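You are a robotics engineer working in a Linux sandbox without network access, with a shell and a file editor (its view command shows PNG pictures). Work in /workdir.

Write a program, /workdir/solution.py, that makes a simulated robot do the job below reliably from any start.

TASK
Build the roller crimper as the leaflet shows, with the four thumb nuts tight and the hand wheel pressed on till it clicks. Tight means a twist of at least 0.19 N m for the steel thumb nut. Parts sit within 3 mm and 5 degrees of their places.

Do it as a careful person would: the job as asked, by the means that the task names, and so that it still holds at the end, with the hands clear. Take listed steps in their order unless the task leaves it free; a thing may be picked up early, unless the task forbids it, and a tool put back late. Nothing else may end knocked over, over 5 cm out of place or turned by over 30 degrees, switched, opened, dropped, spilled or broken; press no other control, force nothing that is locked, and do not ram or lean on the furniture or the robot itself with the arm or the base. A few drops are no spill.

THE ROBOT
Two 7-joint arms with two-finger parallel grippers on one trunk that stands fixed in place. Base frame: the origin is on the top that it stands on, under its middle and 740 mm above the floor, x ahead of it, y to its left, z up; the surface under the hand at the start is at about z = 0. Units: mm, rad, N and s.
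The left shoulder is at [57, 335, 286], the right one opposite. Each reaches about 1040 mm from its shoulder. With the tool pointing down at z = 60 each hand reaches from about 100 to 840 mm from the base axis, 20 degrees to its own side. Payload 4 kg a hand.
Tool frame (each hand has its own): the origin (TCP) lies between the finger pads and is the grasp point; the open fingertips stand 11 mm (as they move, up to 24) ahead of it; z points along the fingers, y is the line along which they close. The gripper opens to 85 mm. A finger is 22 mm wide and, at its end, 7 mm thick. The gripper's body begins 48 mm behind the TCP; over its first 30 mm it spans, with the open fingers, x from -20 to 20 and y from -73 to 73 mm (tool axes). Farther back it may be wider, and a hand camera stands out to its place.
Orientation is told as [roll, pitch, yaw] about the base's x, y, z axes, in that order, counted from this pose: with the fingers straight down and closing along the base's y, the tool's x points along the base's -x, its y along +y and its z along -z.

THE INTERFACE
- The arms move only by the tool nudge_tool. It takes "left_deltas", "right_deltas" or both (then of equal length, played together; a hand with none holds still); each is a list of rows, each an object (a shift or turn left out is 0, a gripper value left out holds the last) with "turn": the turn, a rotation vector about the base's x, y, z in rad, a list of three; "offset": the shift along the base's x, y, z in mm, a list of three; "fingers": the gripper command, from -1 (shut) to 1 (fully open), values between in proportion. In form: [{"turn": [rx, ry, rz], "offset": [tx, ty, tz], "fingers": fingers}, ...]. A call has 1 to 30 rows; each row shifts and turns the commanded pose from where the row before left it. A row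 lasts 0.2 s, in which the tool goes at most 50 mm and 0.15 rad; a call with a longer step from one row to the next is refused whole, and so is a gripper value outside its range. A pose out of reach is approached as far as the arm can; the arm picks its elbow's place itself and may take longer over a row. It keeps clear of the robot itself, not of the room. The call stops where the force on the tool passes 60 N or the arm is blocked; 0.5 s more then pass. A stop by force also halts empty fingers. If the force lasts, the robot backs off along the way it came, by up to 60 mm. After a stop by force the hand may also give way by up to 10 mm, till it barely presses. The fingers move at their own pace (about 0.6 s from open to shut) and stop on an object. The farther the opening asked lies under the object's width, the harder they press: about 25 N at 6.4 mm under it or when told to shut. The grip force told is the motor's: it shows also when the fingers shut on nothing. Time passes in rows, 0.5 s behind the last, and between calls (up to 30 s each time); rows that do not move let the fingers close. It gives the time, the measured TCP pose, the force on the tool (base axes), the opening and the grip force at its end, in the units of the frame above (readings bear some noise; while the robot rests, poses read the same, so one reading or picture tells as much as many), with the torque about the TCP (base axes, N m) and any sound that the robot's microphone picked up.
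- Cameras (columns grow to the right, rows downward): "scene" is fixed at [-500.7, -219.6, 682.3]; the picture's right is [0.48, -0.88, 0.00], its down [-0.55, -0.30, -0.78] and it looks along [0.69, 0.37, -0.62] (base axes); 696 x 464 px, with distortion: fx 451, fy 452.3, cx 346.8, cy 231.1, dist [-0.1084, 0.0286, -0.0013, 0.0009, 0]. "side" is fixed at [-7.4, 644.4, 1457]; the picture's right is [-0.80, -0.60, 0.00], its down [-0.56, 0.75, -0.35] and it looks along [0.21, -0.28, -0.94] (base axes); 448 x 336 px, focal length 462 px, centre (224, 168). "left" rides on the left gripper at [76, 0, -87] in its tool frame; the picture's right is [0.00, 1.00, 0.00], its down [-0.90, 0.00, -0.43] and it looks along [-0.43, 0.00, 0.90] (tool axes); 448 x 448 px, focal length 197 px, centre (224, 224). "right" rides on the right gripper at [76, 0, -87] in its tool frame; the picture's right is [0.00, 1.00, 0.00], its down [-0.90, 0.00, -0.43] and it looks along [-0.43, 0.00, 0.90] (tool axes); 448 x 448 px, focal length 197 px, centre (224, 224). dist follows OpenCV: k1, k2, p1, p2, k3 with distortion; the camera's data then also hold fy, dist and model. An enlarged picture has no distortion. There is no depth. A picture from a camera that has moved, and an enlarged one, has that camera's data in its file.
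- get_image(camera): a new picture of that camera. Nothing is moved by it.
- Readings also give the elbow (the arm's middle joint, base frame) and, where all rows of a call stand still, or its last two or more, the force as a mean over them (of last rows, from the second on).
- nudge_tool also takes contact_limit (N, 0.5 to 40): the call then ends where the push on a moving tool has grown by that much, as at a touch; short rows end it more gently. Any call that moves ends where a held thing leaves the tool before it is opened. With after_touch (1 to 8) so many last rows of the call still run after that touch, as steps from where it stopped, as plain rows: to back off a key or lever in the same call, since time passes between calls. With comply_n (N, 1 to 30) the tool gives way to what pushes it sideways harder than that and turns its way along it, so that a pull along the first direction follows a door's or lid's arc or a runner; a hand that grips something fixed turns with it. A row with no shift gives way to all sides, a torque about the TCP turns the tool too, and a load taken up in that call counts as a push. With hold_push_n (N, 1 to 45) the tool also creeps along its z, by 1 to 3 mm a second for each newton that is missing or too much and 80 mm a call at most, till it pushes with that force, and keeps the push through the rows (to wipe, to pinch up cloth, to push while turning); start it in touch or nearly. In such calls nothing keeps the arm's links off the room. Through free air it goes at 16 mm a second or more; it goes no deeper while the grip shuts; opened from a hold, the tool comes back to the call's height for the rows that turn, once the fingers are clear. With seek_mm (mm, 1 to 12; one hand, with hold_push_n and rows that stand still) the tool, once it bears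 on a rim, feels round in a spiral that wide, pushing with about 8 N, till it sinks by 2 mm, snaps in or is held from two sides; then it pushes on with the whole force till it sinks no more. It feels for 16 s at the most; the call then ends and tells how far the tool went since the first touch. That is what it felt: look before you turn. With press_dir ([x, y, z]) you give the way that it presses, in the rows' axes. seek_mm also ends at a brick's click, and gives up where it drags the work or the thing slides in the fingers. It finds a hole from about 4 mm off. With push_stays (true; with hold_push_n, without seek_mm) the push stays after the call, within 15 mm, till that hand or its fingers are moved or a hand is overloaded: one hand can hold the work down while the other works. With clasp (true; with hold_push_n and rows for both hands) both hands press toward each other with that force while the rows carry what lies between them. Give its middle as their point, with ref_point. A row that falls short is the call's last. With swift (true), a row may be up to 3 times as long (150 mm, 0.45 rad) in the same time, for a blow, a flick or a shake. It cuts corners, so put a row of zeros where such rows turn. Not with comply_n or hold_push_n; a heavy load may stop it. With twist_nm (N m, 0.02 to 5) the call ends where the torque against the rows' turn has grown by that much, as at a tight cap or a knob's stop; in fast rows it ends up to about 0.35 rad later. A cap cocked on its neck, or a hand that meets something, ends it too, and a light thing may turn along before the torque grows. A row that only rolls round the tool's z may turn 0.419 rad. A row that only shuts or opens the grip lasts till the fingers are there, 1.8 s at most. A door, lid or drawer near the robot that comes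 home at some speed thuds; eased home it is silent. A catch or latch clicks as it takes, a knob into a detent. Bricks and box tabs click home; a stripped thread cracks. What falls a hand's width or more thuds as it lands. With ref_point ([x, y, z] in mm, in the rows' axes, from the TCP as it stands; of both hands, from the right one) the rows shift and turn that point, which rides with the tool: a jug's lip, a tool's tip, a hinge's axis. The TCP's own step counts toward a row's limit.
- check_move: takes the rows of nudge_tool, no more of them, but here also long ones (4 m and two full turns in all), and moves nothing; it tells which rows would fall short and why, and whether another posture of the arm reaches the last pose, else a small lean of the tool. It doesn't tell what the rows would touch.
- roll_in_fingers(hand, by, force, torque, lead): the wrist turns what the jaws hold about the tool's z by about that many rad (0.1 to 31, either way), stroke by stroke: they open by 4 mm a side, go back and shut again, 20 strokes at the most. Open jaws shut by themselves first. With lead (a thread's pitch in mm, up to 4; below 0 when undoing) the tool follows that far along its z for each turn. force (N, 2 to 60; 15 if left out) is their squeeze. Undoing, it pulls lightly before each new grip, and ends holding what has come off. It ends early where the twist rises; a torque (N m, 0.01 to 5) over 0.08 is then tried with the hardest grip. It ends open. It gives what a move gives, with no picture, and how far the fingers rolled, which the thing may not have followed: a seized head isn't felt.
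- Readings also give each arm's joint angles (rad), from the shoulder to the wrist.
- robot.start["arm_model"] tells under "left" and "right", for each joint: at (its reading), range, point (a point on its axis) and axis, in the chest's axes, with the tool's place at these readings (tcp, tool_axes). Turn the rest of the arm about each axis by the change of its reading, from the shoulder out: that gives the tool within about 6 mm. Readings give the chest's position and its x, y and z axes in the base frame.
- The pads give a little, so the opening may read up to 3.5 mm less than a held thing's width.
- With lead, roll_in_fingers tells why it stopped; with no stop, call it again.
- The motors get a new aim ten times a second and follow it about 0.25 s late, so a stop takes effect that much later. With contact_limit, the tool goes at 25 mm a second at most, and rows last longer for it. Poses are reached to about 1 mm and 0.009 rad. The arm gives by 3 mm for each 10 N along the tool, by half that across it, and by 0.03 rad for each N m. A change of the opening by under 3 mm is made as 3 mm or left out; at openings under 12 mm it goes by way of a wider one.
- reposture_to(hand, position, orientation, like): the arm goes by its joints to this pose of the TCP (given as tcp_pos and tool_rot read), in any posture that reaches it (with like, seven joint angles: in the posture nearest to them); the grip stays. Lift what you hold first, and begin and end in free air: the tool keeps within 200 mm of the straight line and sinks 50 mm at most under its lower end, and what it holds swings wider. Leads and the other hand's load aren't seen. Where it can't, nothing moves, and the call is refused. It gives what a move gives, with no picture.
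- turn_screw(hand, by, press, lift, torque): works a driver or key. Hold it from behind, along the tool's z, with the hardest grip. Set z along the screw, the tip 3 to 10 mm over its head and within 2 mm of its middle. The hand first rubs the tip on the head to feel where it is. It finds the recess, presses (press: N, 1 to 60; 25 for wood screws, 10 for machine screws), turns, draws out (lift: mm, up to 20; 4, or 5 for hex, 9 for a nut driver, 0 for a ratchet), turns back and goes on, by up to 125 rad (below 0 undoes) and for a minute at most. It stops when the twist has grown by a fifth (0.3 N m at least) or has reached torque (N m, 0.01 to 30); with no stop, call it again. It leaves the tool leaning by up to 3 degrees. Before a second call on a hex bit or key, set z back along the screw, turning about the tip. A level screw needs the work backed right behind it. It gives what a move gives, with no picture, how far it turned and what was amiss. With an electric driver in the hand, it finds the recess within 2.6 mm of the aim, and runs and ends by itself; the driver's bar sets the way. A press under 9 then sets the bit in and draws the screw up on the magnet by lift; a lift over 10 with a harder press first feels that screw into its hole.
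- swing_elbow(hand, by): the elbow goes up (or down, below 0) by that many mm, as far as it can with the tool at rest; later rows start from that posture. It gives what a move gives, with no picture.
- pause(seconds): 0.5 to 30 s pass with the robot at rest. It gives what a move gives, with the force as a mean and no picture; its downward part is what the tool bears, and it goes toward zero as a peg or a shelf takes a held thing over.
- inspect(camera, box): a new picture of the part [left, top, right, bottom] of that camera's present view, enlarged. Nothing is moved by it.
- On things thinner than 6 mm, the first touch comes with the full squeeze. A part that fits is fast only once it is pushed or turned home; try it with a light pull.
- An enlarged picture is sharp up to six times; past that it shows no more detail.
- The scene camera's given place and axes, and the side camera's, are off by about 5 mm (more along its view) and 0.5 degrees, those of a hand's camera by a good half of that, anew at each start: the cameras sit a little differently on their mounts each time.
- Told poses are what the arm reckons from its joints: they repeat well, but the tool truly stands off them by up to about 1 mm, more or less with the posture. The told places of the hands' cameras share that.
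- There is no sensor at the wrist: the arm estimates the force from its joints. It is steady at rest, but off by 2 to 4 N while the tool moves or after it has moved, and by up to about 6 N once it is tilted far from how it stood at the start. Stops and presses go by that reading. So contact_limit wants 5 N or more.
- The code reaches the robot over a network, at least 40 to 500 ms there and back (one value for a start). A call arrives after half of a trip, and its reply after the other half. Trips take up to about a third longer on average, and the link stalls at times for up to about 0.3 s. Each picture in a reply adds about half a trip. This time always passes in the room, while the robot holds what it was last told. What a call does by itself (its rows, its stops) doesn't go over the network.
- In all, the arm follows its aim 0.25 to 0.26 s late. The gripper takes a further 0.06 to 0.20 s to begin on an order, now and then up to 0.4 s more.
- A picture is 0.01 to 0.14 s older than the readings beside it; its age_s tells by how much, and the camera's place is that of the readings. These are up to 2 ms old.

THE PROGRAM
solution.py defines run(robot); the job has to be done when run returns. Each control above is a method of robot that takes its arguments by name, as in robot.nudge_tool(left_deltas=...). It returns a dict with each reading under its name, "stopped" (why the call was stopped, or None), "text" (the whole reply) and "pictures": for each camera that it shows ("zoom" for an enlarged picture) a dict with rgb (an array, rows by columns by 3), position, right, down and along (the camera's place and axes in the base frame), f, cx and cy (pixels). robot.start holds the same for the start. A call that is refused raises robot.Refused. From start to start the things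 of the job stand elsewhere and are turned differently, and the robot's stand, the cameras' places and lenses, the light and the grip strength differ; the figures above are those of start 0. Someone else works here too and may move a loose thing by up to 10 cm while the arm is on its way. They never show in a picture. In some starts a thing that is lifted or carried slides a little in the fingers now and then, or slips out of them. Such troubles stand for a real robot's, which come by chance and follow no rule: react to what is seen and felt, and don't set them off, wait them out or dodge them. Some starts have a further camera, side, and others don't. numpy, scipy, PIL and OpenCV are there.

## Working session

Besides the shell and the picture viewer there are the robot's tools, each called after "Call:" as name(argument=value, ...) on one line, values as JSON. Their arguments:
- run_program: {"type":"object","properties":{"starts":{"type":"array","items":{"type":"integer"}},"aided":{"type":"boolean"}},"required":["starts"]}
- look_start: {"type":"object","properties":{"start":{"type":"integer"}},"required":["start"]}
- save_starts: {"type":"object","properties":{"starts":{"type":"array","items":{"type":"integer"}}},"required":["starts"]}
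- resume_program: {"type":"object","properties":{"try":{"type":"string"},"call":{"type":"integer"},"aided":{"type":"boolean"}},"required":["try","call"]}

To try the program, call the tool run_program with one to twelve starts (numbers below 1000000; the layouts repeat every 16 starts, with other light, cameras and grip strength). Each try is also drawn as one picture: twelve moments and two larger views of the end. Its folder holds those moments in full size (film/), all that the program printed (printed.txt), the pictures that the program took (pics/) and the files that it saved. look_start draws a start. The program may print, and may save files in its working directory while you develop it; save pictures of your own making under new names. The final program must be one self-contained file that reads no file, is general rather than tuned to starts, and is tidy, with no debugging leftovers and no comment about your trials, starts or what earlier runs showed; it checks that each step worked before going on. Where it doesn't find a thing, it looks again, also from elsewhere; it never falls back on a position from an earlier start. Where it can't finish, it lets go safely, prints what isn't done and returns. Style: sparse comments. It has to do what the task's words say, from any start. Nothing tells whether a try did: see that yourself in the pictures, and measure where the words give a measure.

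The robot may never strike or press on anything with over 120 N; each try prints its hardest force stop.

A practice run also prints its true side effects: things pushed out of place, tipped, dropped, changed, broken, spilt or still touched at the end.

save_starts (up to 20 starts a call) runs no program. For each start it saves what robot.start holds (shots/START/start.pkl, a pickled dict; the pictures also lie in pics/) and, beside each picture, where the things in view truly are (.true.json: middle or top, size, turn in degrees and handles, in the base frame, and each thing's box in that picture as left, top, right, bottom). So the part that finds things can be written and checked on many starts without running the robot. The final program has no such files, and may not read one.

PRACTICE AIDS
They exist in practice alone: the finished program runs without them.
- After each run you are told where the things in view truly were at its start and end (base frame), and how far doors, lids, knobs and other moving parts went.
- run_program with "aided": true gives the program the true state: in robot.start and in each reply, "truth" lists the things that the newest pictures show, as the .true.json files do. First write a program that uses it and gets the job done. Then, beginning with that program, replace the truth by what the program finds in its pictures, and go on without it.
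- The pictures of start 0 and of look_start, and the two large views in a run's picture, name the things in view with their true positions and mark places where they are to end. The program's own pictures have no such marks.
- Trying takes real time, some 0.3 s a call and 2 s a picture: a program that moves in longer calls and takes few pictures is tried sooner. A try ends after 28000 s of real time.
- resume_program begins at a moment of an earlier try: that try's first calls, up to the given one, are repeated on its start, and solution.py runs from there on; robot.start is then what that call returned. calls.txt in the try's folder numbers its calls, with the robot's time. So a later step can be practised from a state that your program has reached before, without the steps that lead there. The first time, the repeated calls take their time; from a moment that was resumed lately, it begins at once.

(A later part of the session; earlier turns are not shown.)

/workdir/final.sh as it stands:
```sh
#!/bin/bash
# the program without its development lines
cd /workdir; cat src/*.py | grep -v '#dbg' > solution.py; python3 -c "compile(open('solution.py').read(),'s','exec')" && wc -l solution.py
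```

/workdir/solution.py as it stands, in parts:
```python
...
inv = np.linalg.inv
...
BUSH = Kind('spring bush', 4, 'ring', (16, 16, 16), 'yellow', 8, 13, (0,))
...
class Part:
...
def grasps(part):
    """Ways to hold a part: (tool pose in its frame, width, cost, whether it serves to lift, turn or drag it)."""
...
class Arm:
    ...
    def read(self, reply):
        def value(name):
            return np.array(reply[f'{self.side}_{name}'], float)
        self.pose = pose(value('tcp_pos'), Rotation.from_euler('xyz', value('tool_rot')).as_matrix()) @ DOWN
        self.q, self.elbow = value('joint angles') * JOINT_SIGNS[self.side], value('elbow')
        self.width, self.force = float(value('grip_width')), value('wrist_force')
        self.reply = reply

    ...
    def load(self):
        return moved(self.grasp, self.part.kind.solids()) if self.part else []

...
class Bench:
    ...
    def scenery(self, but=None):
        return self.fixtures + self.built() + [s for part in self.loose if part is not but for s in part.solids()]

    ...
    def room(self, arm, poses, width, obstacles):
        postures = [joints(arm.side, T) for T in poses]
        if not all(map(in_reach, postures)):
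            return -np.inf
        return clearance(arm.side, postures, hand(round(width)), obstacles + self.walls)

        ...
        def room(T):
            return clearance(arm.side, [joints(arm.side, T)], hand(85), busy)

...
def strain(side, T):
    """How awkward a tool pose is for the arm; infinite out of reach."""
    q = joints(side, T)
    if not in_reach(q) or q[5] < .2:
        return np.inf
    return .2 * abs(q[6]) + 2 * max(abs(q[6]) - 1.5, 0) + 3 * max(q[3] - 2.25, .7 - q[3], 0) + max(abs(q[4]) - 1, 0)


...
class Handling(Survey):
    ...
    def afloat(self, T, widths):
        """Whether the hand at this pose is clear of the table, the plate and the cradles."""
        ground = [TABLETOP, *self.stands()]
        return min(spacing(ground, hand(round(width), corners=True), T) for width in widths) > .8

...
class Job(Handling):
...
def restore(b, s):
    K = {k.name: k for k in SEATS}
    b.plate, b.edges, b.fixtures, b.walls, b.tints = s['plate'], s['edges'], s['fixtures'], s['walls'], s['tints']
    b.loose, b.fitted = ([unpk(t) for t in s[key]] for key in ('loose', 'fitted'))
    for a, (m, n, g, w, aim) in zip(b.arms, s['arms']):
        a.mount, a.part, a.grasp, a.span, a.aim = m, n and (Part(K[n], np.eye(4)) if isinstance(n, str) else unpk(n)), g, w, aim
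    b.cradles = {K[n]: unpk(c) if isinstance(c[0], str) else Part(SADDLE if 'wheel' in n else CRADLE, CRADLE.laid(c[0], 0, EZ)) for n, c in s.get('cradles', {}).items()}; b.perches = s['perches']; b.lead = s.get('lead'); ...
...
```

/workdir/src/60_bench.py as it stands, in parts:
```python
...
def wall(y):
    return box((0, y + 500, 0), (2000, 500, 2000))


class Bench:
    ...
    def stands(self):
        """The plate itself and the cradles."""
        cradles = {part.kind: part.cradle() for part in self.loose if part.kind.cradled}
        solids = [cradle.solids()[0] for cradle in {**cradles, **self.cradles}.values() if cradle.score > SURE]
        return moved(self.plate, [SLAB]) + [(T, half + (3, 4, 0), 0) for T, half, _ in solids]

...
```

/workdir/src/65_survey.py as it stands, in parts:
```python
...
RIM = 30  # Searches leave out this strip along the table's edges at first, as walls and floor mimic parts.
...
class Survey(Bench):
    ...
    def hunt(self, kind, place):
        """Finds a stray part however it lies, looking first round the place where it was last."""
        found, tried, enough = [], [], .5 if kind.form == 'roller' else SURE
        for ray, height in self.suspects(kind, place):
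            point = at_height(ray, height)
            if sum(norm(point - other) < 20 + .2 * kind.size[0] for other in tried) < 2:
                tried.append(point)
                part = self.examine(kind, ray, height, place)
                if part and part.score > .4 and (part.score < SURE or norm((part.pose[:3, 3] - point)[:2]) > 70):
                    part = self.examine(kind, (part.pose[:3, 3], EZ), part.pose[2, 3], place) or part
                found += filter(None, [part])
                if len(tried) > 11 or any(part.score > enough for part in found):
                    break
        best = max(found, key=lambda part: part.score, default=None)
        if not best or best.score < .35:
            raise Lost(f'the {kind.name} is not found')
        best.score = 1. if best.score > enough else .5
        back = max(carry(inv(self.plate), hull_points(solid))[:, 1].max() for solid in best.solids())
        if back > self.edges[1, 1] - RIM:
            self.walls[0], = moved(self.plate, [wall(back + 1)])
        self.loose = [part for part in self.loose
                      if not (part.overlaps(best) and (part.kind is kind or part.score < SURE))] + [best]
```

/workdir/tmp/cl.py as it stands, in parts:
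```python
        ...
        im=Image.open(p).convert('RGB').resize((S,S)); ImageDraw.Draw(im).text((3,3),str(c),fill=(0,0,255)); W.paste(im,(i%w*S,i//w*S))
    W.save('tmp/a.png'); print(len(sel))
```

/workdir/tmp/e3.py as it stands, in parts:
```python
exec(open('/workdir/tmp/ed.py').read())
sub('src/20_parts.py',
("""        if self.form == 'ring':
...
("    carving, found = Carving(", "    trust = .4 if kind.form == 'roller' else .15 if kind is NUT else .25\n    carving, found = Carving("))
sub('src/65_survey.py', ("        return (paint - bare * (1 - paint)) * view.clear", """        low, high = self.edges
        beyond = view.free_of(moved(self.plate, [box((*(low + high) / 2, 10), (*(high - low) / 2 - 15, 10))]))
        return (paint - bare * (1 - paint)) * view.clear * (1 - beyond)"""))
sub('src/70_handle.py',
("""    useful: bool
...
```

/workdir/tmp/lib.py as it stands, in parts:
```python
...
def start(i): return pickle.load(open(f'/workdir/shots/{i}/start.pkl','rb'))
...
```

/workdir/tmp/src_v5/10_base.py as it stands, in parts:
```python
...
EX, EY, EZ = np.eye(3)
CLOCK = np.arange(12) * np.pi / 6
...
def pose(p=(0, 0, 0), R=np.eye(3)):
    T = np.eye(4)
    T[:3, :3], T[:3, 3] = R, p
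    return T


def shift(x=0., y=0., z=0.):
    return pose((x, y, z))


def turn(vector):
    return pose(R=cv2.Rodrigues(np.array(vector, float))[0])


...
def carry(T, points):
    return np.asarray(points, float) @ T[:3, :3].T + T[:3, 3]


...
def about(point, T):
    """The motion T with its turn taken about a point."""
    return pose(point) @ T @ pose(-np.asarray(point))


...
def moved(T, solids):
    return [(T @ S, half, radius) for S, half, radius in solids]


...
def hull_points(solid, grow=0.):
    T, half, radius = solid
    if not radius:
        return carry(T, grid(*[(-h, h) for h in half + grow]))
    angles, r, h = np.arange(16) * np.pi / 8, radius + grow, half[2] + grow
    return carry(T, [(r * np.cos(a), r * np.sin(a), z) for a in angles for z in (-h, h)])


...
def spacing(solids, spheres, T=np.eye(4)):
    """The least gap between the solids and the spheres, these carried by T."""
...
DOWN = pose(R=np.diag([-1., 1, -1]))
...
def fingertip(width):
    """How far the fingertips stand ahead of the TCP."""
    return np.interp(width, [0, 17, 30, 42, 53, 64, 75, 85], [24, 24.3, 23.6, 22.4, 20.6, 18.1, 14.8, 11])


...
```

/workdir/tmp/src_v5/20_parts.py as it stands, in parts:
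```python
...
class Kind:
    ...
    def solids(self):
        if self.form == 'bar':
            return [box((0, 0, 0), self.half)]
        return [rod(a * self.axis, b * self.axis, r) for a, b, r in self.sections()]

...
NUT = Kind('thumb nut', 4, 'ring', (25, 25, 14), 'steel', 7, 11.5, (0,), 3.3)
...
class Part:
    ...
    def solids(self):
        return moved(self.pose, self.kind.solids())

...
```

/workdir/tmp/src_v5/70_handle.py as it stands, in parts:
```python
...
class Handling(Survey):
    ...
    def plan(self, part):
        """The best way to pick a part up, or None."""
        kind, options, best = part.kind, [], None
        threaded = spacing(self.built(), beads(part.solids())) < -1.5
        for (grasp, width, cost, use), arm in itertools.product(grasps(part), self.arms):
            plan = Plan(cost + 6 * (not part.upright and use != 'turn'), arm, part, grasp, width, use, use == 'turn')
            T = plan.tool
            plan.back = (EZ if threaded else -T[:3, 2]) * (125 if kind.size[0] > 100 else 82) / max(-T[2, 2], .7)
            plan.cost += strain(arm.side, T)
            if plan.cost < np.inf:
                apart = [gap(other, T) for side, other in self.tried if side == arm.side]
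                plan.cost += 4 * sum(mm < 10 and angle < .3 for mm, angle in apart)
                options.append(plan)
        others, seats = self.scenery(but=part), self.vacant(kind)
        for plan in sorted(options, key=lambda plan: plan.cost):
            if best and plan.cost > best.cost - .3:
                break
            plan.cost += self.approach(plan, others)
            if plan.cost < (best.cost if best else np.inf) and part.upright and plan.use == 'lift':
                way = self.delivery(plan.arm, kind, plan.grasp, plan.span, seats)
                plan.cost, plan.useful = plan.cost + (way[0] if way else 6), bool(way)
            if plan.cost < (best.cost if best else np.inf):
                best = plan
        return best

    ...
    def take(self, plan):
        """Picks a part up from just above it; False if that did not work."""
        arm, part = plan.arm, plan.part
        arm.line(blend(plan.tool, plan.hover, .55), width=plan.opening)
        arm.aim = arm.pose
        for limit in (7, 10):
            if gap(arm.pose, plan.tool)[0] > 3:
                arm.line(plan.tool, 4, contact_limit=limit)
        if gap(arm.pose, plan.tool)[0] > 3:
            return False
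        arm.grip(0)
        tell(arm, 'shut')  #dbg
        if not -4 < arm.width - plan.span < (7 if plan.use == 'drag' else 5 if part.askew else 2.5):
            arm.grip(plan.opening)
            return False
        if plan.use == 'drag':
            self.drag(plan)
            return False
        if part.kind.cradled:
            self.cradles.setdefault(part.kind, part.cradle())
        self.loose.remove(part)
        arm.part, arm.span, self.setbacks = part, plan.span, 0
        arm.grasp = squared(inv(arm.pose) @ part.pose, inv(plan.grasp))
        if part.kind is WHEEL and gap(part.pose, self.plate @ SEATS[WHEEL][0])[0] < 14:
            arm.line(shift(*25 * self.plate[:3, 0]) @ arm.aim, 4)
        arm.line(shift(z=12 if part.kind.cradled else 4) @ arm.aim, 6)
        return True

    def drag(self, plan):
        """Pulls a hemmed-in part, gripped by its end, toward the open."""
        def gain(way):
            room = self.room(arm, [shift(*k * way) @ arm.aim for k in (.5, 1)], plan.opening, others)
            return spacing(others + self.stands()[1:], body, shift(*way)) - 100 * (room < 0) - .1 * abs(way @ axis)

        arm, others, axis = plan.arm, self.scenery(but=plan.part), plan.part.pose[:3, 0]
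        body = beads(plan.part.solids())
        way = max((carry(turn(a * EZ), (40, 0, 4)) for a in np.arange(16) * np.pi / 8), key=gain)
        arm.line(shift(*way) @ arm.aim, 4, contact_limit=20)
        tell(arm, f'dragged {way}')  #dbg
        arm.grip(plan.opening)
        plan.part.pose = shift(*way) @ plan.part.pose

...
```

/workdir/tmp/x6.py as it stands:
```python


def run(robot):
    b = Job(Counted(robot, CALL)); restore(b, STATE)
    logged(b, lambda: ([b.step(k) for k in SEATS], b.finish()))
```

```bash
cd /workdir && cat > tmp/t22.py <<'EOF'
import pickle, sys, types
src = open('solution.py').read()
src = src[:src.index('\nCALL = ')] if '\nCALL = ' in src else src
m = types.ModuleType('m'); sys.modules['m'] = m; exec(src, m.__dict__); globals().update(m.__dict__)
L = pickle.load(open('runs/044_start121/log.pkl','rb'))
S = pickle.load(open('runs/044_start121/states.pkl','rb'))
print(S.keys())
st = pickle.load(open('shots/9/start.pkl','rb'))
class R: start = st; Refused = Exception
b = Job(R()); restore(b, S[431])
T = L[31]['T']
print(np.round(inv(b.plate) @ T, 2), b.edges, inv(b.plate) @ b.walls[0][0])
part = Part(BUSH, T)
import collections
for (grasp, width, cost, use), arm in itertools.product(grasps(part), b.arms):
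    Tl = T @ grasp
    s = strain(arm.side, Tl)
    if s < np.inf:
        r = b.room(arm, [Tl], width + 4, b.scenery(but=part))
        if r > -12: print(arm.side, use, width, round(cost,1), round(s,1), 'room', round(r,1), 'afloat', b.afloat(Tl,[width]), 'z', (inv(b.plate) @ Tl)[:3,2].round(2), 'y', (inv(b.plate) @ Tl)[:3,1].round(2))
ims = [cv2.imdecode(np.frombuffer(L[L[i]['src']]['png'], np.uint8), 1)[..., ::-1] for i in (28, 29, 30, 31, 32, 33)]
cv2.imwrite('tmp/a.png', np.vstack([np.hstack([cv2.resize(i, (448,448)) for i in ims[k:k+3]]) for k in (0,3)]))
EOF
python3 tmp/t22.py
```

```text
dict_keys([363, 401, 431, 468])
[[  0.    -0.65   0.76 435.35]
 [  0.     0.76   0.65 369.19]
 [ -1.     0.     0.     8.32]
 [  0.     0.     0.     1.  ]] [[-670. -430.]
 [ 630.  380.]] [[  1.     0.     0.     0.  ]
 [  0.     1.     0.   881.47]
 [  0.     0.     1.     0.  ]
 [  0.     0.     0.     1.  ]]
left lift 16.0 2.4 2.8 room -9.5 afloat True z [ 0.55  0.46 -0.7 ] y [-0.65  0.76  0.  ]
right lift 16.0 2.4 0.4 room -9.5 afloat True z [ 0.55  0.46 -0.7 ] y [-0.65  0.76  0.  ]
left lift 16.0 3.0 2.8 room -9.5 afloat True z [ 0.55  0.46 -0.7 ] y [-0.65  0.76  0.  ]
right lift 16.0 3.0 0.4 room -9.5 afloat True z [ 0.55  0.46 -0.7 ] y [-0.65  0.76  0.  ]
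left lift 16.0 4.8 2.7 room -5.6 afloat True z [ 0.55  0.46 -0.7 ] y [-0.65  0.76  0.  ]
right lift 16.0 4.8 0.4 room -5.6 afloat True z [ 0.55  0.46 -0.7 ] y [-0.65  0.76  0.  ]
left lift 16.0 5.4 2.7 room -5.6 afloat True z [ 0.55  0.46 -0.7 ] y [-0.65  0.76  0.  ]
right lift 16.0 5.4 0.4 room -5.6 afloat True z [ 0.55  0.46 -0.7 ] y [-0.65  0.76  0.  ]
left lift 16.0 2.4 0.1 room -9.5 afloat True z [ 0.55  0.46 -0.7 ] y [ 0.65 -0.76  0.  ]
right lift 16.0 2.4 2.0 room -9.5 afloat True z [ 0.55  0.46 -0.7 ] y [ 0.65 -0.76  0.  ]
left lift 16.0 3.0 0.1 room -9.5 afloat True z [ 0.55  0.46 -0.7 ] y [ 0.65 -0.76  0.  ]
right lift 16.0 3.0 1.9 room -9.5 afloat True z [ 0.55  0.46 -0.7 ] y [ 0.65 -0.76  0.  ]
left lift 16.0 4.8 0.1 room -5.6 afloat True z [ 0.55  0.46 -0.7 ] y [ 0.65 -0.76  0.  ]
right lift 16.0 4.8 2.0 room -5.6 afloat True z [ 0.55  0.46 -0.7 ] y [ 0.65 -0.76  0.  ]
left lift 16.0 5.4 0.1 room -5.6 afloat True z [ 0.55  0.46 -0.7 ] y [ 0.65 -0.76  0.  ]
right lift 16.0 5.4 2.0 room -5.6 afloat True z [ 0.55  0.46 -0.7 ] y [ 0.65 -0.76  0.  ]
right lift 16.0 3.4 0.8 room -10.0 afloat True z [-0.37  0.43 -0.83] y [0.76 0.65 0.  ]
right lift 16.0 1.8 0.9 room -10.0 afloat True z [-0.37  0.43 -0.83] y [0.76 0.65 0.  ]
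right lift 16.0 2.4 0.9 room -10.0 afloat True z [-0.37  0.43 -0.83] y [0.76 0.65 0.  ]
right lift 16.0 5.8 0.9 room -5.4 afloat True z [-0.37  0.43 -0.83] y [0.76 0.65 0.  ]
right lift 16.0 4.2 1.0 room -5.4 afloat True z [-0.37  0.43 -0.83] y [0.76 0.65 0.  ]
right lift 16.0 4.8 1.0 room -5.4 afloat True z [-0.37  0.43 -0.83] y [0.76 0.65 0.  ]
right lift 16.0 6.6 1.0 room -0.8 afloat True z [-0.37  0.43 -0.83] y [0.76 0.65 0.  ]
right lift 16.0 7.2 1.0 room -0.8 afloat True z [-0.37  0.43 -0.83] y [0.76 0.65 0.  ]
right lift 16.0 3.4 0.3 room -8.8 afloat True z [-0.37  0.43 -0.83] y [-0.76 -0.65 -0.  ]
right lift 16.0 1.8 0.3 room -8.8 afloat True z [-0.37  0.43 -0.83] y [-0.76 -0.65 -0.  ]
right lift 16.0 2.4 0.3 room -8.8 afloat True z [-0.37  0.43 -0.83] y [-0.76 -0.65 -0.  ]
right lift 16.0 5.2 1.4 room -11.9 afloat True z [-0.25  0.3  -0.92] y [-0.76 -0.65 -0.  ]
right lift 16.0 3.6 1.4 room -11.9 afloat True z [-0.25  0.3  -0.92] y [-0.76 -0.65 -0.  ]
right lift 16.0 4.2 1.4 room -11.9 afloat True z [-0.25  0.3  -0.92] y [-0.76 -0.65 -0.  ]
right lift 16.0 5.8 0.3 room -4.2 afloat True z [-0.37  0.43 -0.83] y [-0.76 -0.65 -0.  ]
right lift 16.0 4.2 0.4 room -4.2 afloat True z [-0.37  0.43 -0.83] y [-0.76 -0.65 -0.  ]
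right lift 16.0 4.8 0.3 room -4.2 afloat True z [-0.37  0.43 -0.83] y [-0.76 -0.65 -0.  ]
right lift 16.0 6.0 1.3 room -7.3 afloat True z [-0.25  0.3  -0.92] y [-0.76 -0.65 -0.  ]
right lift 16.0 6.6 1.3 room -7.3 afloat True z [-0.25  0.3  -0.92] y [-0.76 -0.65 -0.  ]
right lift 16.0 6.6 0.4 room 0.3 afloat True z [-0.37  0.43 -0.83] y [-0.76 -0.65 -0.  ]
right lift 16.0 7.2 0.4 room 0.3 afloat True z [-0.37  0.43 -0.83] y [-0.76 -0.65 -0.  ]
```

View /workdir/tmp/a.png

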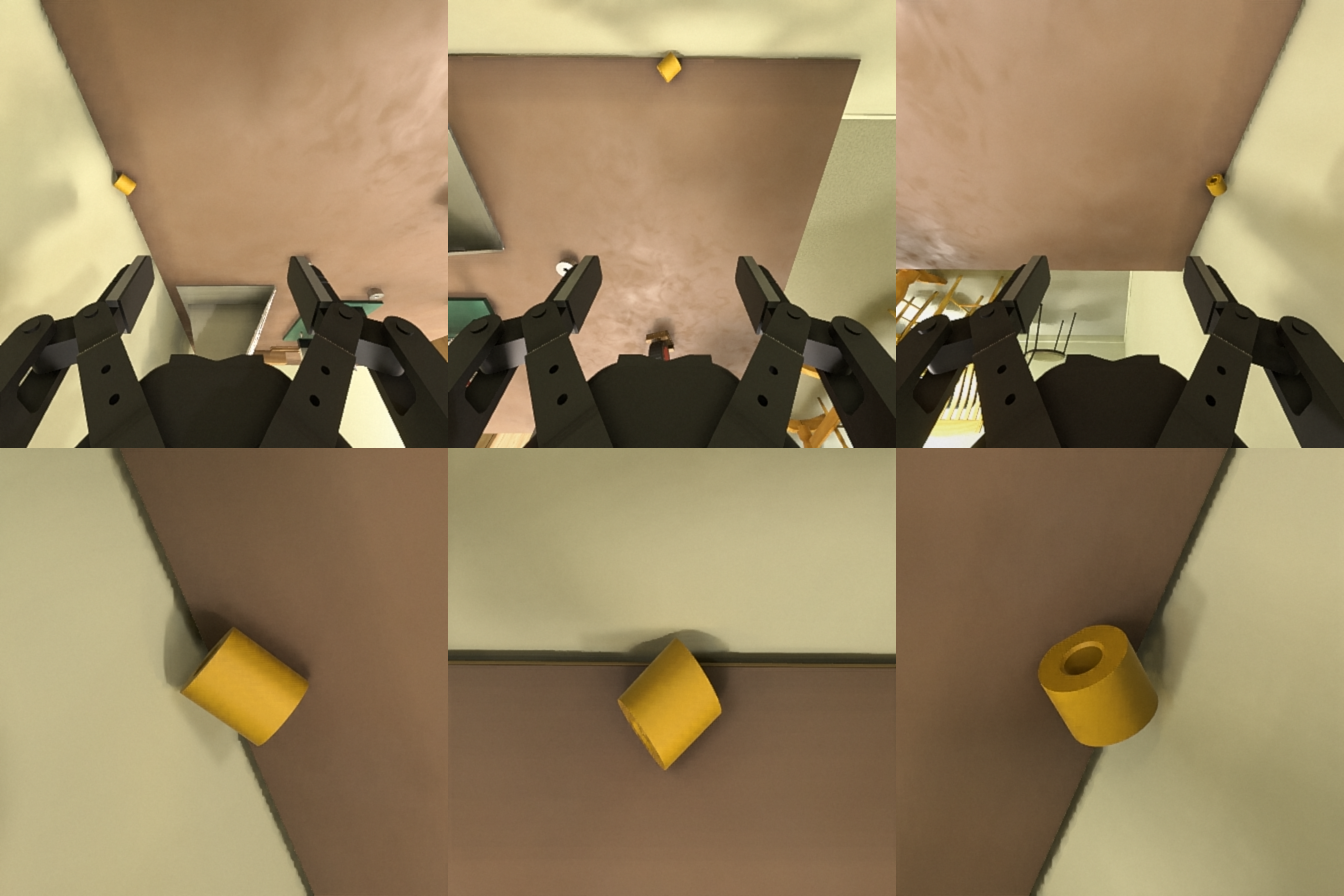

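```bash
cd /workdir && python3 - <<'EOF'
p='src/20_parts.py'; s=open(p).read()
s=s.rstrip('\n')+'''


def rough_grasps(part):
    """Grasps from any side, good enough to drag a small part that has rolled against something."""
    if part.kind.form == 'ring' and not part.upright and part.pose[2, 3] < 15:
        body = np.vstack([hull_points(solid) for solid in part.solids()])
        for yaw, tilt in itertools.product(CLOCK, (.4, -.4, .6, -.6)):
            s, c = np.sin(tilt), np.cos(tilt)
            tip = shift(*part.pose[:2, 3]) @ turn(yaw * EZ) @ shift(-20 * s * c, 0, 3 + 11 * abs(s))
            width = np.ptp(body @ tip[:3, 1])
            yield inv(part.pose) @ tip @ DOWN @ turn(tilt * EY) @ shift(z=-fingertip(width)), width, 15, 'drag'
'''
open(p,'w').write(s)
p='src/70_handle.py'; s=open(p).read()
s=s.replace("itertools.product(grasps(part), self.arms):","itertools.product([*grasps(part), *rough_grasps(part)], self.arms):")
s=s.replace('''        if not -4 < arm.width - plan.span < (7 if plan.use == 'drag' else 5 if part.askew else 2.5):
''','''        low, high = (4 - plan.span, 7) if plan.use == 'drag' else (-4, 5 if part.askew else 2.5)
        if not low < arm.width - plan.span < high:
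''')
s=s.replace('''"""Pulls a hemmed-in part, gripped by its end, toward the open."""''','''"""Pulls a hemmed-in part toward the open."""''')
s=s.replace('''            return spacing(others + self.stands()[1:], body, shift(*way)) - 100 * (room < 0) - .1 * abs(way @ axis)
''','''            free = spacing(others + self.walls + self.stands()[1:], body, shift(*way))
            return free - 100 * (room < 0) - .1 * abs(way @ axis)
''')
open(p,'w').write(s)
EOF
./resume.sh 044_start121 401 tmp/x6.py; cat > tmp/t23.py <<'EOF'
exec(open('tmp/t22.py').read().split('import collections')[0])
import time
t=time.time(); p = b.plan(part); print(time.time()-t)
print(p and (p.cost, p.arm.side, p.use, p.span, p.opening, (inv(b.plate) @ p.tool).round(2), p.back))
for dy in (0, -3, -6, -10, -20):
  out = []
  for yaw in np.arange(0, np.pi, .3):
    T2 = shift(*dy*b.plate[:3,1]) @ about(T[:3,3], turn(yaw*EZ)) @ T
    part = Part(BUSH, T2)
    if dy == 0:
        back = max(carry(inv(b.plate), hull_points(solid))[:, 1].max() for solid in part.solids()); b.walls[0], = moved(b.plate, [wall(back+1)])
    p = b.plan(part); out.append(p and (p.use, round(p.cost)))
  print(dy, out)
for name, R0, z in (('nut on rim', T, 12.5), ('nut flat', pose(T[:3,3]), 7), ('nut over', pose(T[:3,3]) @ turn(np.pi*EX), 7), ('bush up', pose(T[:3,3]), 8)):
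  out = []
  for yaw in np.arange(0, np.pi, .4):
    T2 = about(T[:3,3], turn(yaw*EZ)) @ R0; T2[2,3] = z
    part = Part(BUSH if 'bush' in name else NUT, T2)
    back = max(carry(inv(b.plate), hull_points(solid))[:, 1].max() for solid in part.solids()); b.walls[0], = moved(b.plate, [wall(back+1)])
    p = b.plan(part); out.append(p and (p.use, round(p.cost)))
  print(name, out)
EOF
python3 tmp/t23.py
```

```text
2252 solution.py
dict_keys([363, 401, 431, 468])
[[  0.    -0.65   0.76 435.35]
 [  0.     0.76   0.65 369.19]
 [ -1.     0.     0.     8.32]
 [  0.     0.     0.     1.  ]] [[-670. -430.]
 [ 630.  380.]] [[  1.     0.     0.     0.  ]
 [  0.     1.     0.   881.47]
 [  0.     0.     1.     0.  ]
 [  0.     0.     0.     1.  ]]
0.8150763511657715
None
0 [None, ('lift', 32), ('lift', 29), None, ('lift', 31), None, ('lift', 32), ('lift', 29), None, ('lift', 30), ('lift', 31)]
-3 [('lift', 30), ('lift', 29), ('lift', 25), None, ('lift', 27), None, ('lift', 29), ('lift', 24), None, ('lift', 25), ('lift', 28)]
-6 [('lift', 27), ('lift', 26), ('lift', 22), None, ('lift', 23), ('lift', 28), ('lift', 26), ('lift', 22), None, ('lift', 23), ('lift', 25)]
-10 [('lift', 23), ('lift', 22), ('lift', 20), None, ('lift', 21), ('lift', 24), ('lift', 22), ('lift', 20), None, ('lift', 22), ('lift', 21)]
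-20 [('lift', 17), ('lift', 16), ('lift', 16), ('drag', 33), ('lift', 17), ('lift', 17), ('lift', 17), ('lift', 16), ('drag', 33), ('lift', 17), ('turn', 14)]
nut on rim [('lift', 29), ('lift', 30), None, ('lift', 31), ('lift', 31), ('lift', 26), None, ('lift', 27)]
nut flat [('lift', 23), ('lift', 20), ('lift', 23), ('lift', 20), ('lift', 22), ('lift', 20), ('lift', 22), ('lift', 24)]
nut over [('lift', 31), ('turn', 19), ('lift', 30), ('turn', 19), ('lift', 30), ('turn', 18), ('lift', 30), ('turn', 18)]
bush up [('lift', 27), ('lift', 25), ('lift', 27), ('lift', 25), ('lift', 26), ('lift', 25), ('lift', 26), ('lift', 28)]
```

```bash
cd /workdir && python3 - <<'EOF'
p='src/20_parts.py'; s=open(p).read()
s=s.replace('''        for yaw, tilt in itertools.product(CLOCK, (.4, -.4, .6, -.6)):
            s, c = np.sin(tilt), np.cos(tilt)
            tip = shift(*part.pose[:2, 3]) @ turn(yaw * EZ) @ shift(-20 * s * c, 0, 3 + 11 * abs(s))
''','''        for yaw, tilt, back in itertools.product(np.arange(24) * np.pi / 12, (.45, -.45), (0, 3)):
            tip = shift(*part.pose[:2, 3]) @ turn(yaw * EZ) @ shift(back * np.sign(tilt), 0, 6.5)
''')
s=s.replace("width, 15, 'drag'","width, 15 + back, 'drag'")
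open(p,'w').write(s)
EOF
./resume.sh 044_start121 401 tmp/x6.py; python3 tmp/t23.py | tail -16
```

```text
2251 solution.py
 [  0.     0.     1.     0.  ]
 [  0.     0.     0.     1.  ]]
0.9436032772064209
(np.float64(43.26592876984217), 'right', 'drag', np.float64(22.255466650801935), np.float64(26.255466650801935), array([[ -0.23,  -0.97,   0.11, 431.87],
       [ -0.87,   0.26,   0.42, 356.2 ],
       [ -0.43,  -0.  ,  -0.9 ,  28.13],
       [  0.  ,   0.  ,   0.  ,   1.  ]]), array([-38.26,  10.25,  82.  ]))
0 [('drag', 43), ('lift', 32), ('lift', 29), None, ('lift', 31), ('drag', 43), ('lift', 32), ('lift', 29), None, ('lift', 30), ('lift', 31)]
-3 [('lift', 30), ('lift', 29), ('lift', 25), ('drag', 40), ('lift', 27), ('drag', 40), ('lift', 29), ('lift', 24), ('drag', 40), ('lift', 25), ('lift', 28)]
-6 [('lift', 27), ('lift', 26), ('lift', 22), ('drag', 36), ('lift', 23), ('lift', 28), ('lift', 26), ('lift', 22), ('drag', 36), ('lift', 23), ('lift', 25)]
-10 [('lift', 23), ('lift', 22), ('lift', 20), ('drag', 32), ('lift', 21), ('lift', 24), ('lift', 22), ('lift', 20), ('drag', 32), ('lift', 22), ('lift', 21)]
-20 [('lift', 17), ('lift', 16), ('lift', 16), ('drag', 29), ('lift', 17), ('lift', 17), ('lift', 17), ('lift', 16), ('drag', 29), ('lift', 17), ('turn', 14)]
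nut on rim [('lift', 29), ('lift', 30), None, ('lift', 31), ('lift', 31), ('lift', 26), ('drag', 41), ('lift', 27)]
nut flat [('lift', 23), ('lift', 20), ('lift', 23), ('lift', 20), ('lift', 22), ('lift', 20), ('lift', 22), ('lift', 24)]
nut over [('lift', 31), ('turn', 19), ('lift', 30), ('turn', 19), ('lift', 30), ('turn', 18), ('lift', 30), ('turn', 18)]
bush up [('lift', 27), ('lift', 25), ('lift', 27), ('lift', 25), ('lift', 26), ('lift', 25), ('lift', 26), ('lift', 28)]
```

Call:
resume_program(try="044_start121", call=401)

```text
start 121: the program ran to its end; ended at 2550 s after 331 calls; force stops 0; side effects: none; picture: runs/045_start121/film.png
truly, at the start (base frame, mm): lower bearing block middle [297.0, -382.0, 13.0], turned -154.0 degrees; lower bearing block middle [445.0, -266.0, 13.0], turned -140.0 degrees; plain roller middle [288.0, 351.0, 23.0], turned -94.0 degrees; double bearing block middle [219.0, 12.0, 15.0], turned -104.0 degrees; double bearing block middle [484.0, 77.0, 15.0], turned 164.0 degrees; drive roller middle [388.0, 421.0, 23.0], turned -90.0 degrees; bearing cap middle [192.0, -219.0, 14.0], turned -8.0 degrees; bearing cap middle [313.0, -169.0, 14.0], turned 117.0 degrees; spring bush middle [341.0, -100.0, 8.0], turned 47.0 degrees; spring bush middle [291.0, -78.0, 8.0], turned -3.0 degrees; spring bush middle [627.0, -204.0, 8.0], turned -126.0 degrees; spring bush middle [388.0, -344.0, 8.0], turned -166.0 degrees; feed table middle [495.0, 480.0, 20.0], turned -4.0 degrees; depth stop middle [522.0, 601.0, 26.0], turned 6.0 degrees; steel thumb nut middle [164.0, -322.0, 7.0], turned 81.0 degrees; steel thumb nut middle [336.0, -39.0, 7.0], turned 159.0 degrees
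truly, at the end (base frame, mm): lower bearing block middle [367.0, 27.0, 23.0], turned -90.0 degrees; lower bearing block middle [367.0, 273.0, 23.0], turned -90.0 degrees; plain roller middle [367.0, 150.0, 36.0], turned 180.0 degrees; double bearing block middle [367.0, 273.0, 51.0], turned -90.0 degrees; double bearing block middle [367.0, 27.0, 51.0], turned 90.0 degrees; drive roller middle [367.0, 141.0, 66.0], turned -180.0 degrees; bearing cap middle [367.0, 272.0, 80.0], turned -90.0 degrees; bearing cap middle [367.0, 28.0, 80.0], turned 90.0 degrees; spring bush middle [392.0, 28.0, 102.0], turned 58.0 degrees; spring bush middle [393.0, 272.0, 102.0], turned 49.0 degrees; spring bush middle [342.0, 272.0, 102.0], turned 75.0 degrees; spring bush middle [342.0, 28.0, 102.0], turned -114.0 degrees; feed table middle [313.0, 149.0, 30.0], turned -90.0 degrees; depth stop middle [413.0, 149.0, 36.0], turned -90.0 degrees; steel thumb nut middle [392.0, 28.0, 117.0], turned 0.0 degrees; steel thumb nut middle [342.0, 272.0, 117.0], turned 159.0 degrees
Trying again: the spring bush is not found.
Trying again: the spring bush could not be picked up where it lay.
DONE
```

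```bash
cd /workdir && cut -c1-220 runs/045_start121/log.txt | grep -v 'overview\|wide' | sed -n 1,60p; grep -c . runs/045_start121/log.txt; grep Trying runs/045_start121/log.txt
```

```text
## spring bush call 401 t 981.2
Trying again: the spring bush is not found.
## spring bush call 438 t 1075.7
unwind left [-1.03 -0.07 -0.42  1.81 -0.03  1.39  0.05]
   examine 25 spring bush 0.2 [0.23 0.09 0.09] [-64.87 459.74   7.68] [-1. -0. -0.] 
   examine 26 spring bush 0.2 [0.23 0.09 0.09] [-64.87 459.74   7.68] [-1. -0. -0.] 
   examine 27 spring bush 0.2 [0.23 0.09 0.09] [-64.87 459.74   7.68] [-1. -0. -0.] 
   examine 32 spring bush 0.82 [0.76 0.99 0.99] [ 737.65 -285.9     7.99] [ 1.  0. -0.] 
   examine 33 spring bush 0.82 [0.76 0.99 0.99] [ 737.65 -285.9     7.99] [ 1.  0. -0.] 
   examine 34 spring bush 0.82 [0.76 0.99 0.99] [ 737.65 -285.9     7.99] [ 1.  0. -0.] 
plan spring bush right [ 738. -286.    8.] 43.27 0.45 26.28448229857071 drag False [ 20.   8. -11.]
   fitted 35 0.64 [] [ 0.38  0.   -0.  ]
   shut 1162.3 err [-1.8  0.2  0.6] [-4.  1. -4.] z 28.7 F [-4.8 -1.6  2.1] w 15.2  
   dragged [-40.   0.   4.] 1165.4 err [-0.1  1.3 -0. ] [-3.  1. -4.] z 32.1 F [-0.6  0.2  0.5] w 15.2  
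Trying again: the spring bush could not be picked up where it lay.
## spring bush call 475 t 1168.6
   examine 40 spring bush 0.96 [0.94 1.   1.  ] [ 701.26 -283.77    7.53] [ 1.  0. -0.] 
   examine 41 spring bush 0.96 [0.94 1.   1.  ] [ 701.26 -283.77    7.53] [ 1.  0. -0.] 
   examine 42 spring bush 0.96 [0.94 1.   1.  ] [ 701.26 -283.77    7.53] [ 1.  0. -0.] 
plan spring bush left [ 701. -284.    8.] 13.52 0.8 38.0 lift False [19.  0. -9.]
   fitted 43 0.79 [] [0.15 0.69 0.  ]
   shut 1210.9 err [-0.5  0.3  1. ] [-4. -2.  2.] z 27.8 F [ 1.2 -2.   2.2] w 14.8  
pass on [388.45 -80.55   8.  ] [1. 0. 0.]
   STOP 1227.1 err [0. 0. 0.] [0. 0. 0.] z 27.9 F [ 1.5 -1.5  3.3] w 14.8 stopped in row 9 (left hand): the force on the tool changed by as much as was asked; the commanded pose now li 
   set down -0.4 1227.1 err [0. 0. 0.] [0. 0. 0.] z 27.9 F [ 1.5 -1.5  3.3] w 14.8 stopped in row 9 (left hand): the force on the tool changed by as much as was asked; the commanded pose now li 
## spring bush call 500 t 1230.3
plan spring bush right [388. -81.   8.] 0.31 0.6 30.0 turn True [20.  0. 17.]
   fitted 44 0.67 [] [ 0.72 -0.73 -0.  ]
   shut 1246.0 err [ 0.1  0.9 -1.7] [ 0. -0. -5.] z 26.6 F [1.8 1.6 0.4] w 14.8  
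pass on [188.46  -5.54   8.  ] [1. 0. 0.]
   STOP 1264.5 err [0. 0. 0.] [ 0. -0.  0.] z 26.9 F [0.6 0.6 2. ] w 14.8 stopped in row 9 (right hand): the force on the tool changed by as much as was asked; the commanded pose now l 
   set down 0.3 1264.5 err [0. 0. 0.] [ 0. -0.  0.] z 26.9 F [0.6 0.6 2. ] w 14.8 stopped in row 9 (right hand): the force on the tool changed by as much as was asked; the commanded pose now l 
## spring bush call 515 t 1267.8
plan spring bush right [188.  -6.   8.] 0.16 0.75 38.0 turn True [19.  0. 19.]
   fitted 45 0.7 [] [ 0.24  0.04 -0.  ]
   shut 1277.6 err [ 0.3  0.  -0.6] [-3. -7. -1.] z 26.7 F [0.8 1.4 1.5] w 14.8  
pass on [388.45 -80.55   8.  ] [0. 0. 1.]
   STOP 1297.1 err [0. 0. 0.] [-0.  0.  0.] z 28.2 F [ 2.4  2.1 -0.6] w 14.8 stopped in row 9 (right hand): the force on the tool changed by as much as was asked; the commanded pose now l 
   set down 1.4 1297.1 err [0. 0. 0.] [-0.  0.  0.] z 28.2 F [ 2.4  2.1 -0.6] w 14.8 stopped in row 9 (right hand): the force on the tool changed by as much as was asked; the commanded pose now l 
## spring bush call 528 t 1300.5
plan spring bush left [388. -81.   8.] 0.12 0.0 38.0 lift True [ 0.  0. 19.]
   fitted 46 0.82 0.94 [2.46 1.21 0.  ]
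   shut 1326.8 err [-0.3  0.   0.5] [-0. -7. -5.] z 27.8 F [ 0.  -1.5  0.1] w 15.6  
   in hand 47 0.7 [1.21 0.07 0.39] [-2.17  6.62  0.  ]
   slid 48 0.72 [1.29 0.05 0.51] [-0.85  7.25 -0.07]
   plate 49 1.0 [-1.08  0.25] [-0.17]
   insert 0.0 0.0 left [ 0.48  0.17 -0.1 ] 1339.9 err [0.2 0.2 1.4] [ 2.  2. -5.] z 121.3 F [ 0.  -0.9  2.9] w 15.6  
   confirm 50 0.74 [-1.68  0.34  0.45] [-0.37  4.9  -0.  ]
## thumb nut call 546 t 1342.8
plan thumb nut left [ 241. -218.    7.] 0.02 0.0 47.0 lift True [ 0.  0. 19.]
   fitted 51 0.7 0.92 [0.31 2.98 0.  ]
   shut 1370.1 err [-0.2  0.1  0.7] [-3. -1. -4.] z 27.1 F [ 0.5 -1.6  0.6] w 24.4  
   in hand 52 0.55 [ 1.07 -0.46  0.54] [ 1.03 -2.75  0.  ]
   slid 53 0.46 [ 0.98 -0.15  0.09] [38.41 -7.88  0.44]
   plate 54 0.99 [-0.66  0.2 ] [-0.13]
   STOP 1381.9 err [0. 0. 0.] [0. 0. 0.] z 142.9 F [ 0.9 -0.9  1.1] w 24.4 stopped in row 7 (left hand): the force on the tool changed by as much as was asked; the commanded pose now li 
   insert 0.0 0.0 left [0.21 0.19 6.34] 1381.9 err [0. 0. 0.] [0. 0. 0.] z 142.9 F [ 0.9 -0.9  1.1] w 24.4 stopped in row 7 (left hand): the force on the tool changed by as much as was asked; the commanded pose now li 
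   rolled 38.0 of 6.3 q [-0.47  0.51 -0.49  1.86  0.3   0.84  0.61] 0.3 the twist at the wrist rose to the torque asked for
   rolled 39.5 of 6.3 q [-0.17  0.69 -0.99  1.85  0.68  0.99  2.15] 0.45 None
   rolled 39.8 of 6.3 q [-0.35  0.56 -0.68  1.85  0.45  0.88  1.19] 0.25 the twist at the wrist rose to the torque asked for
159
Trying again: the spring bush is not found.
Trying again: the spring bush could not be picked up where it lay.
```

```bash
cd /workdir && python3 - <<'EOF'
import pickle, glob, collections
c = collections.Counter()
for f in sorted(glob.glob('runs/03[3-9]*/states.pkl') + glob.glob('runs/04[03]*/states.pkl')):
    try: S = pickle.load(open(f,'rb'))
    except Exception as e: continue
    s = S[min(S)]
    c[s['edges'][1][1]] += 1
    if s['edges'][1][1] != 380: print(f, s['edges'].ravel())
print(c)
EOF
```

```text
runs/033_start8/states.pkl [-630. -440.  630.  400.]
runs/034_start1/states.pkl [-660. -420.  630.  390.]
runs/034_start10/states.pkl [-630. -420.  630.  390.]
runs/034_start2/states.pkl [-670. -450.  630.  390.]
runs/034_start4/states.pkl [-640. -430.  630.  390.]
runs/034_start5/states.pkl [-690. -420.  630.  400.]
runs/035_start48/states.pkl [-630. -430.  630.  390.]
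runs/035_start55/states.pkl [-630. -430.  620.  390.]
runs/035_start57/states.pkl [-630. -430.  630.  390.]
runs/036_start65/states.pkl [-620. -430.  630.  370.]
runs/036_start66/states.pkl [-640. -430.  620.  390.]
runs/036_start68/states.pkl [-620. -420.  630.  390.]
runs/036_start69/states.pkl [-630. -420.  620.  400.]
runs/036_start70/states.pkl [-630. -430.  640.  390.]
runs/036_start78/states.pkl [-630. -420.  630.  390.]
runs/040_start112/states.pkl [-630. -430.  630.  390.]
runs/043_start112/states.pkl [-630. -430.  630.  390.]
runs/043_start120/states.pkl [-630. -430.  630.  390.]
Counter({np.float64(380.0): 15, np.float64(390.0): 14, np.float64(400.0): 3, np.float64(370.0): 1})
```

```bash
cd /workdir && python3 - <<'EOF'
p='src/65_survey.py'; s=open(p).read()
s=s.replace('''        back = max(carry(inv(self.plate), hull_points(solid))[:, 1].max() for solid in best.solids())
        if back > self.edges[1, 1] - RIM:
            self.walls[0], = moved(self.plate, [wall(back + 1)])
''','''        # A part that has come to rest at the far wall shows where that wall really is.
        back = max(carry(inv(self.plate), hull_points(solid))[:, 1].max() for solid in best.solids())
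        if back > self.edges[1, 1] - RIM:
            self.walls[:1] = moved(self.plate, [wall(max(back + 1, self.edges[1, 1] - RIM / 2))])
''')
open(p,'w').write(s)
EOF
./final.sh; python3 tmp/undef.py; awk 'length>120' solution.py; grep -n 'dbg\|trace(\|tell(\|print(' solution.py; grep -n '#' solution.py | grep -v -- '-----'; cp solution.py tmp/final_b.py
```

```text
2152 solution.py
undefined {}
unused {'run': 2142, '_': 1198}
2105:                print(f'Trying again: {trouble}.')
2139:            print(f'While finishing: {trouble}.')
2148:        print('The roller crimper is built.')
2151:        print(f'Stopped: {trouble}. Not fitted: {", ".join(undone)}.')
94:# A solid is (pose, half sizes, radius of the edges along its z): a box or a cylinder.
383:# The leaflet's steps in their order, with the seats in the plate's frame.
1395:RIM = 30  # Searches leave out this strip along the table's edges at first, as walls and floor mimic parts.
1624:        # A part that has come to rest at the far wall shows where that wall really is.
1823:        # One view tells little of how far off a small part is.
2019:        # The press has bent the arm and taken up the roller's end play; both are undone.
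```

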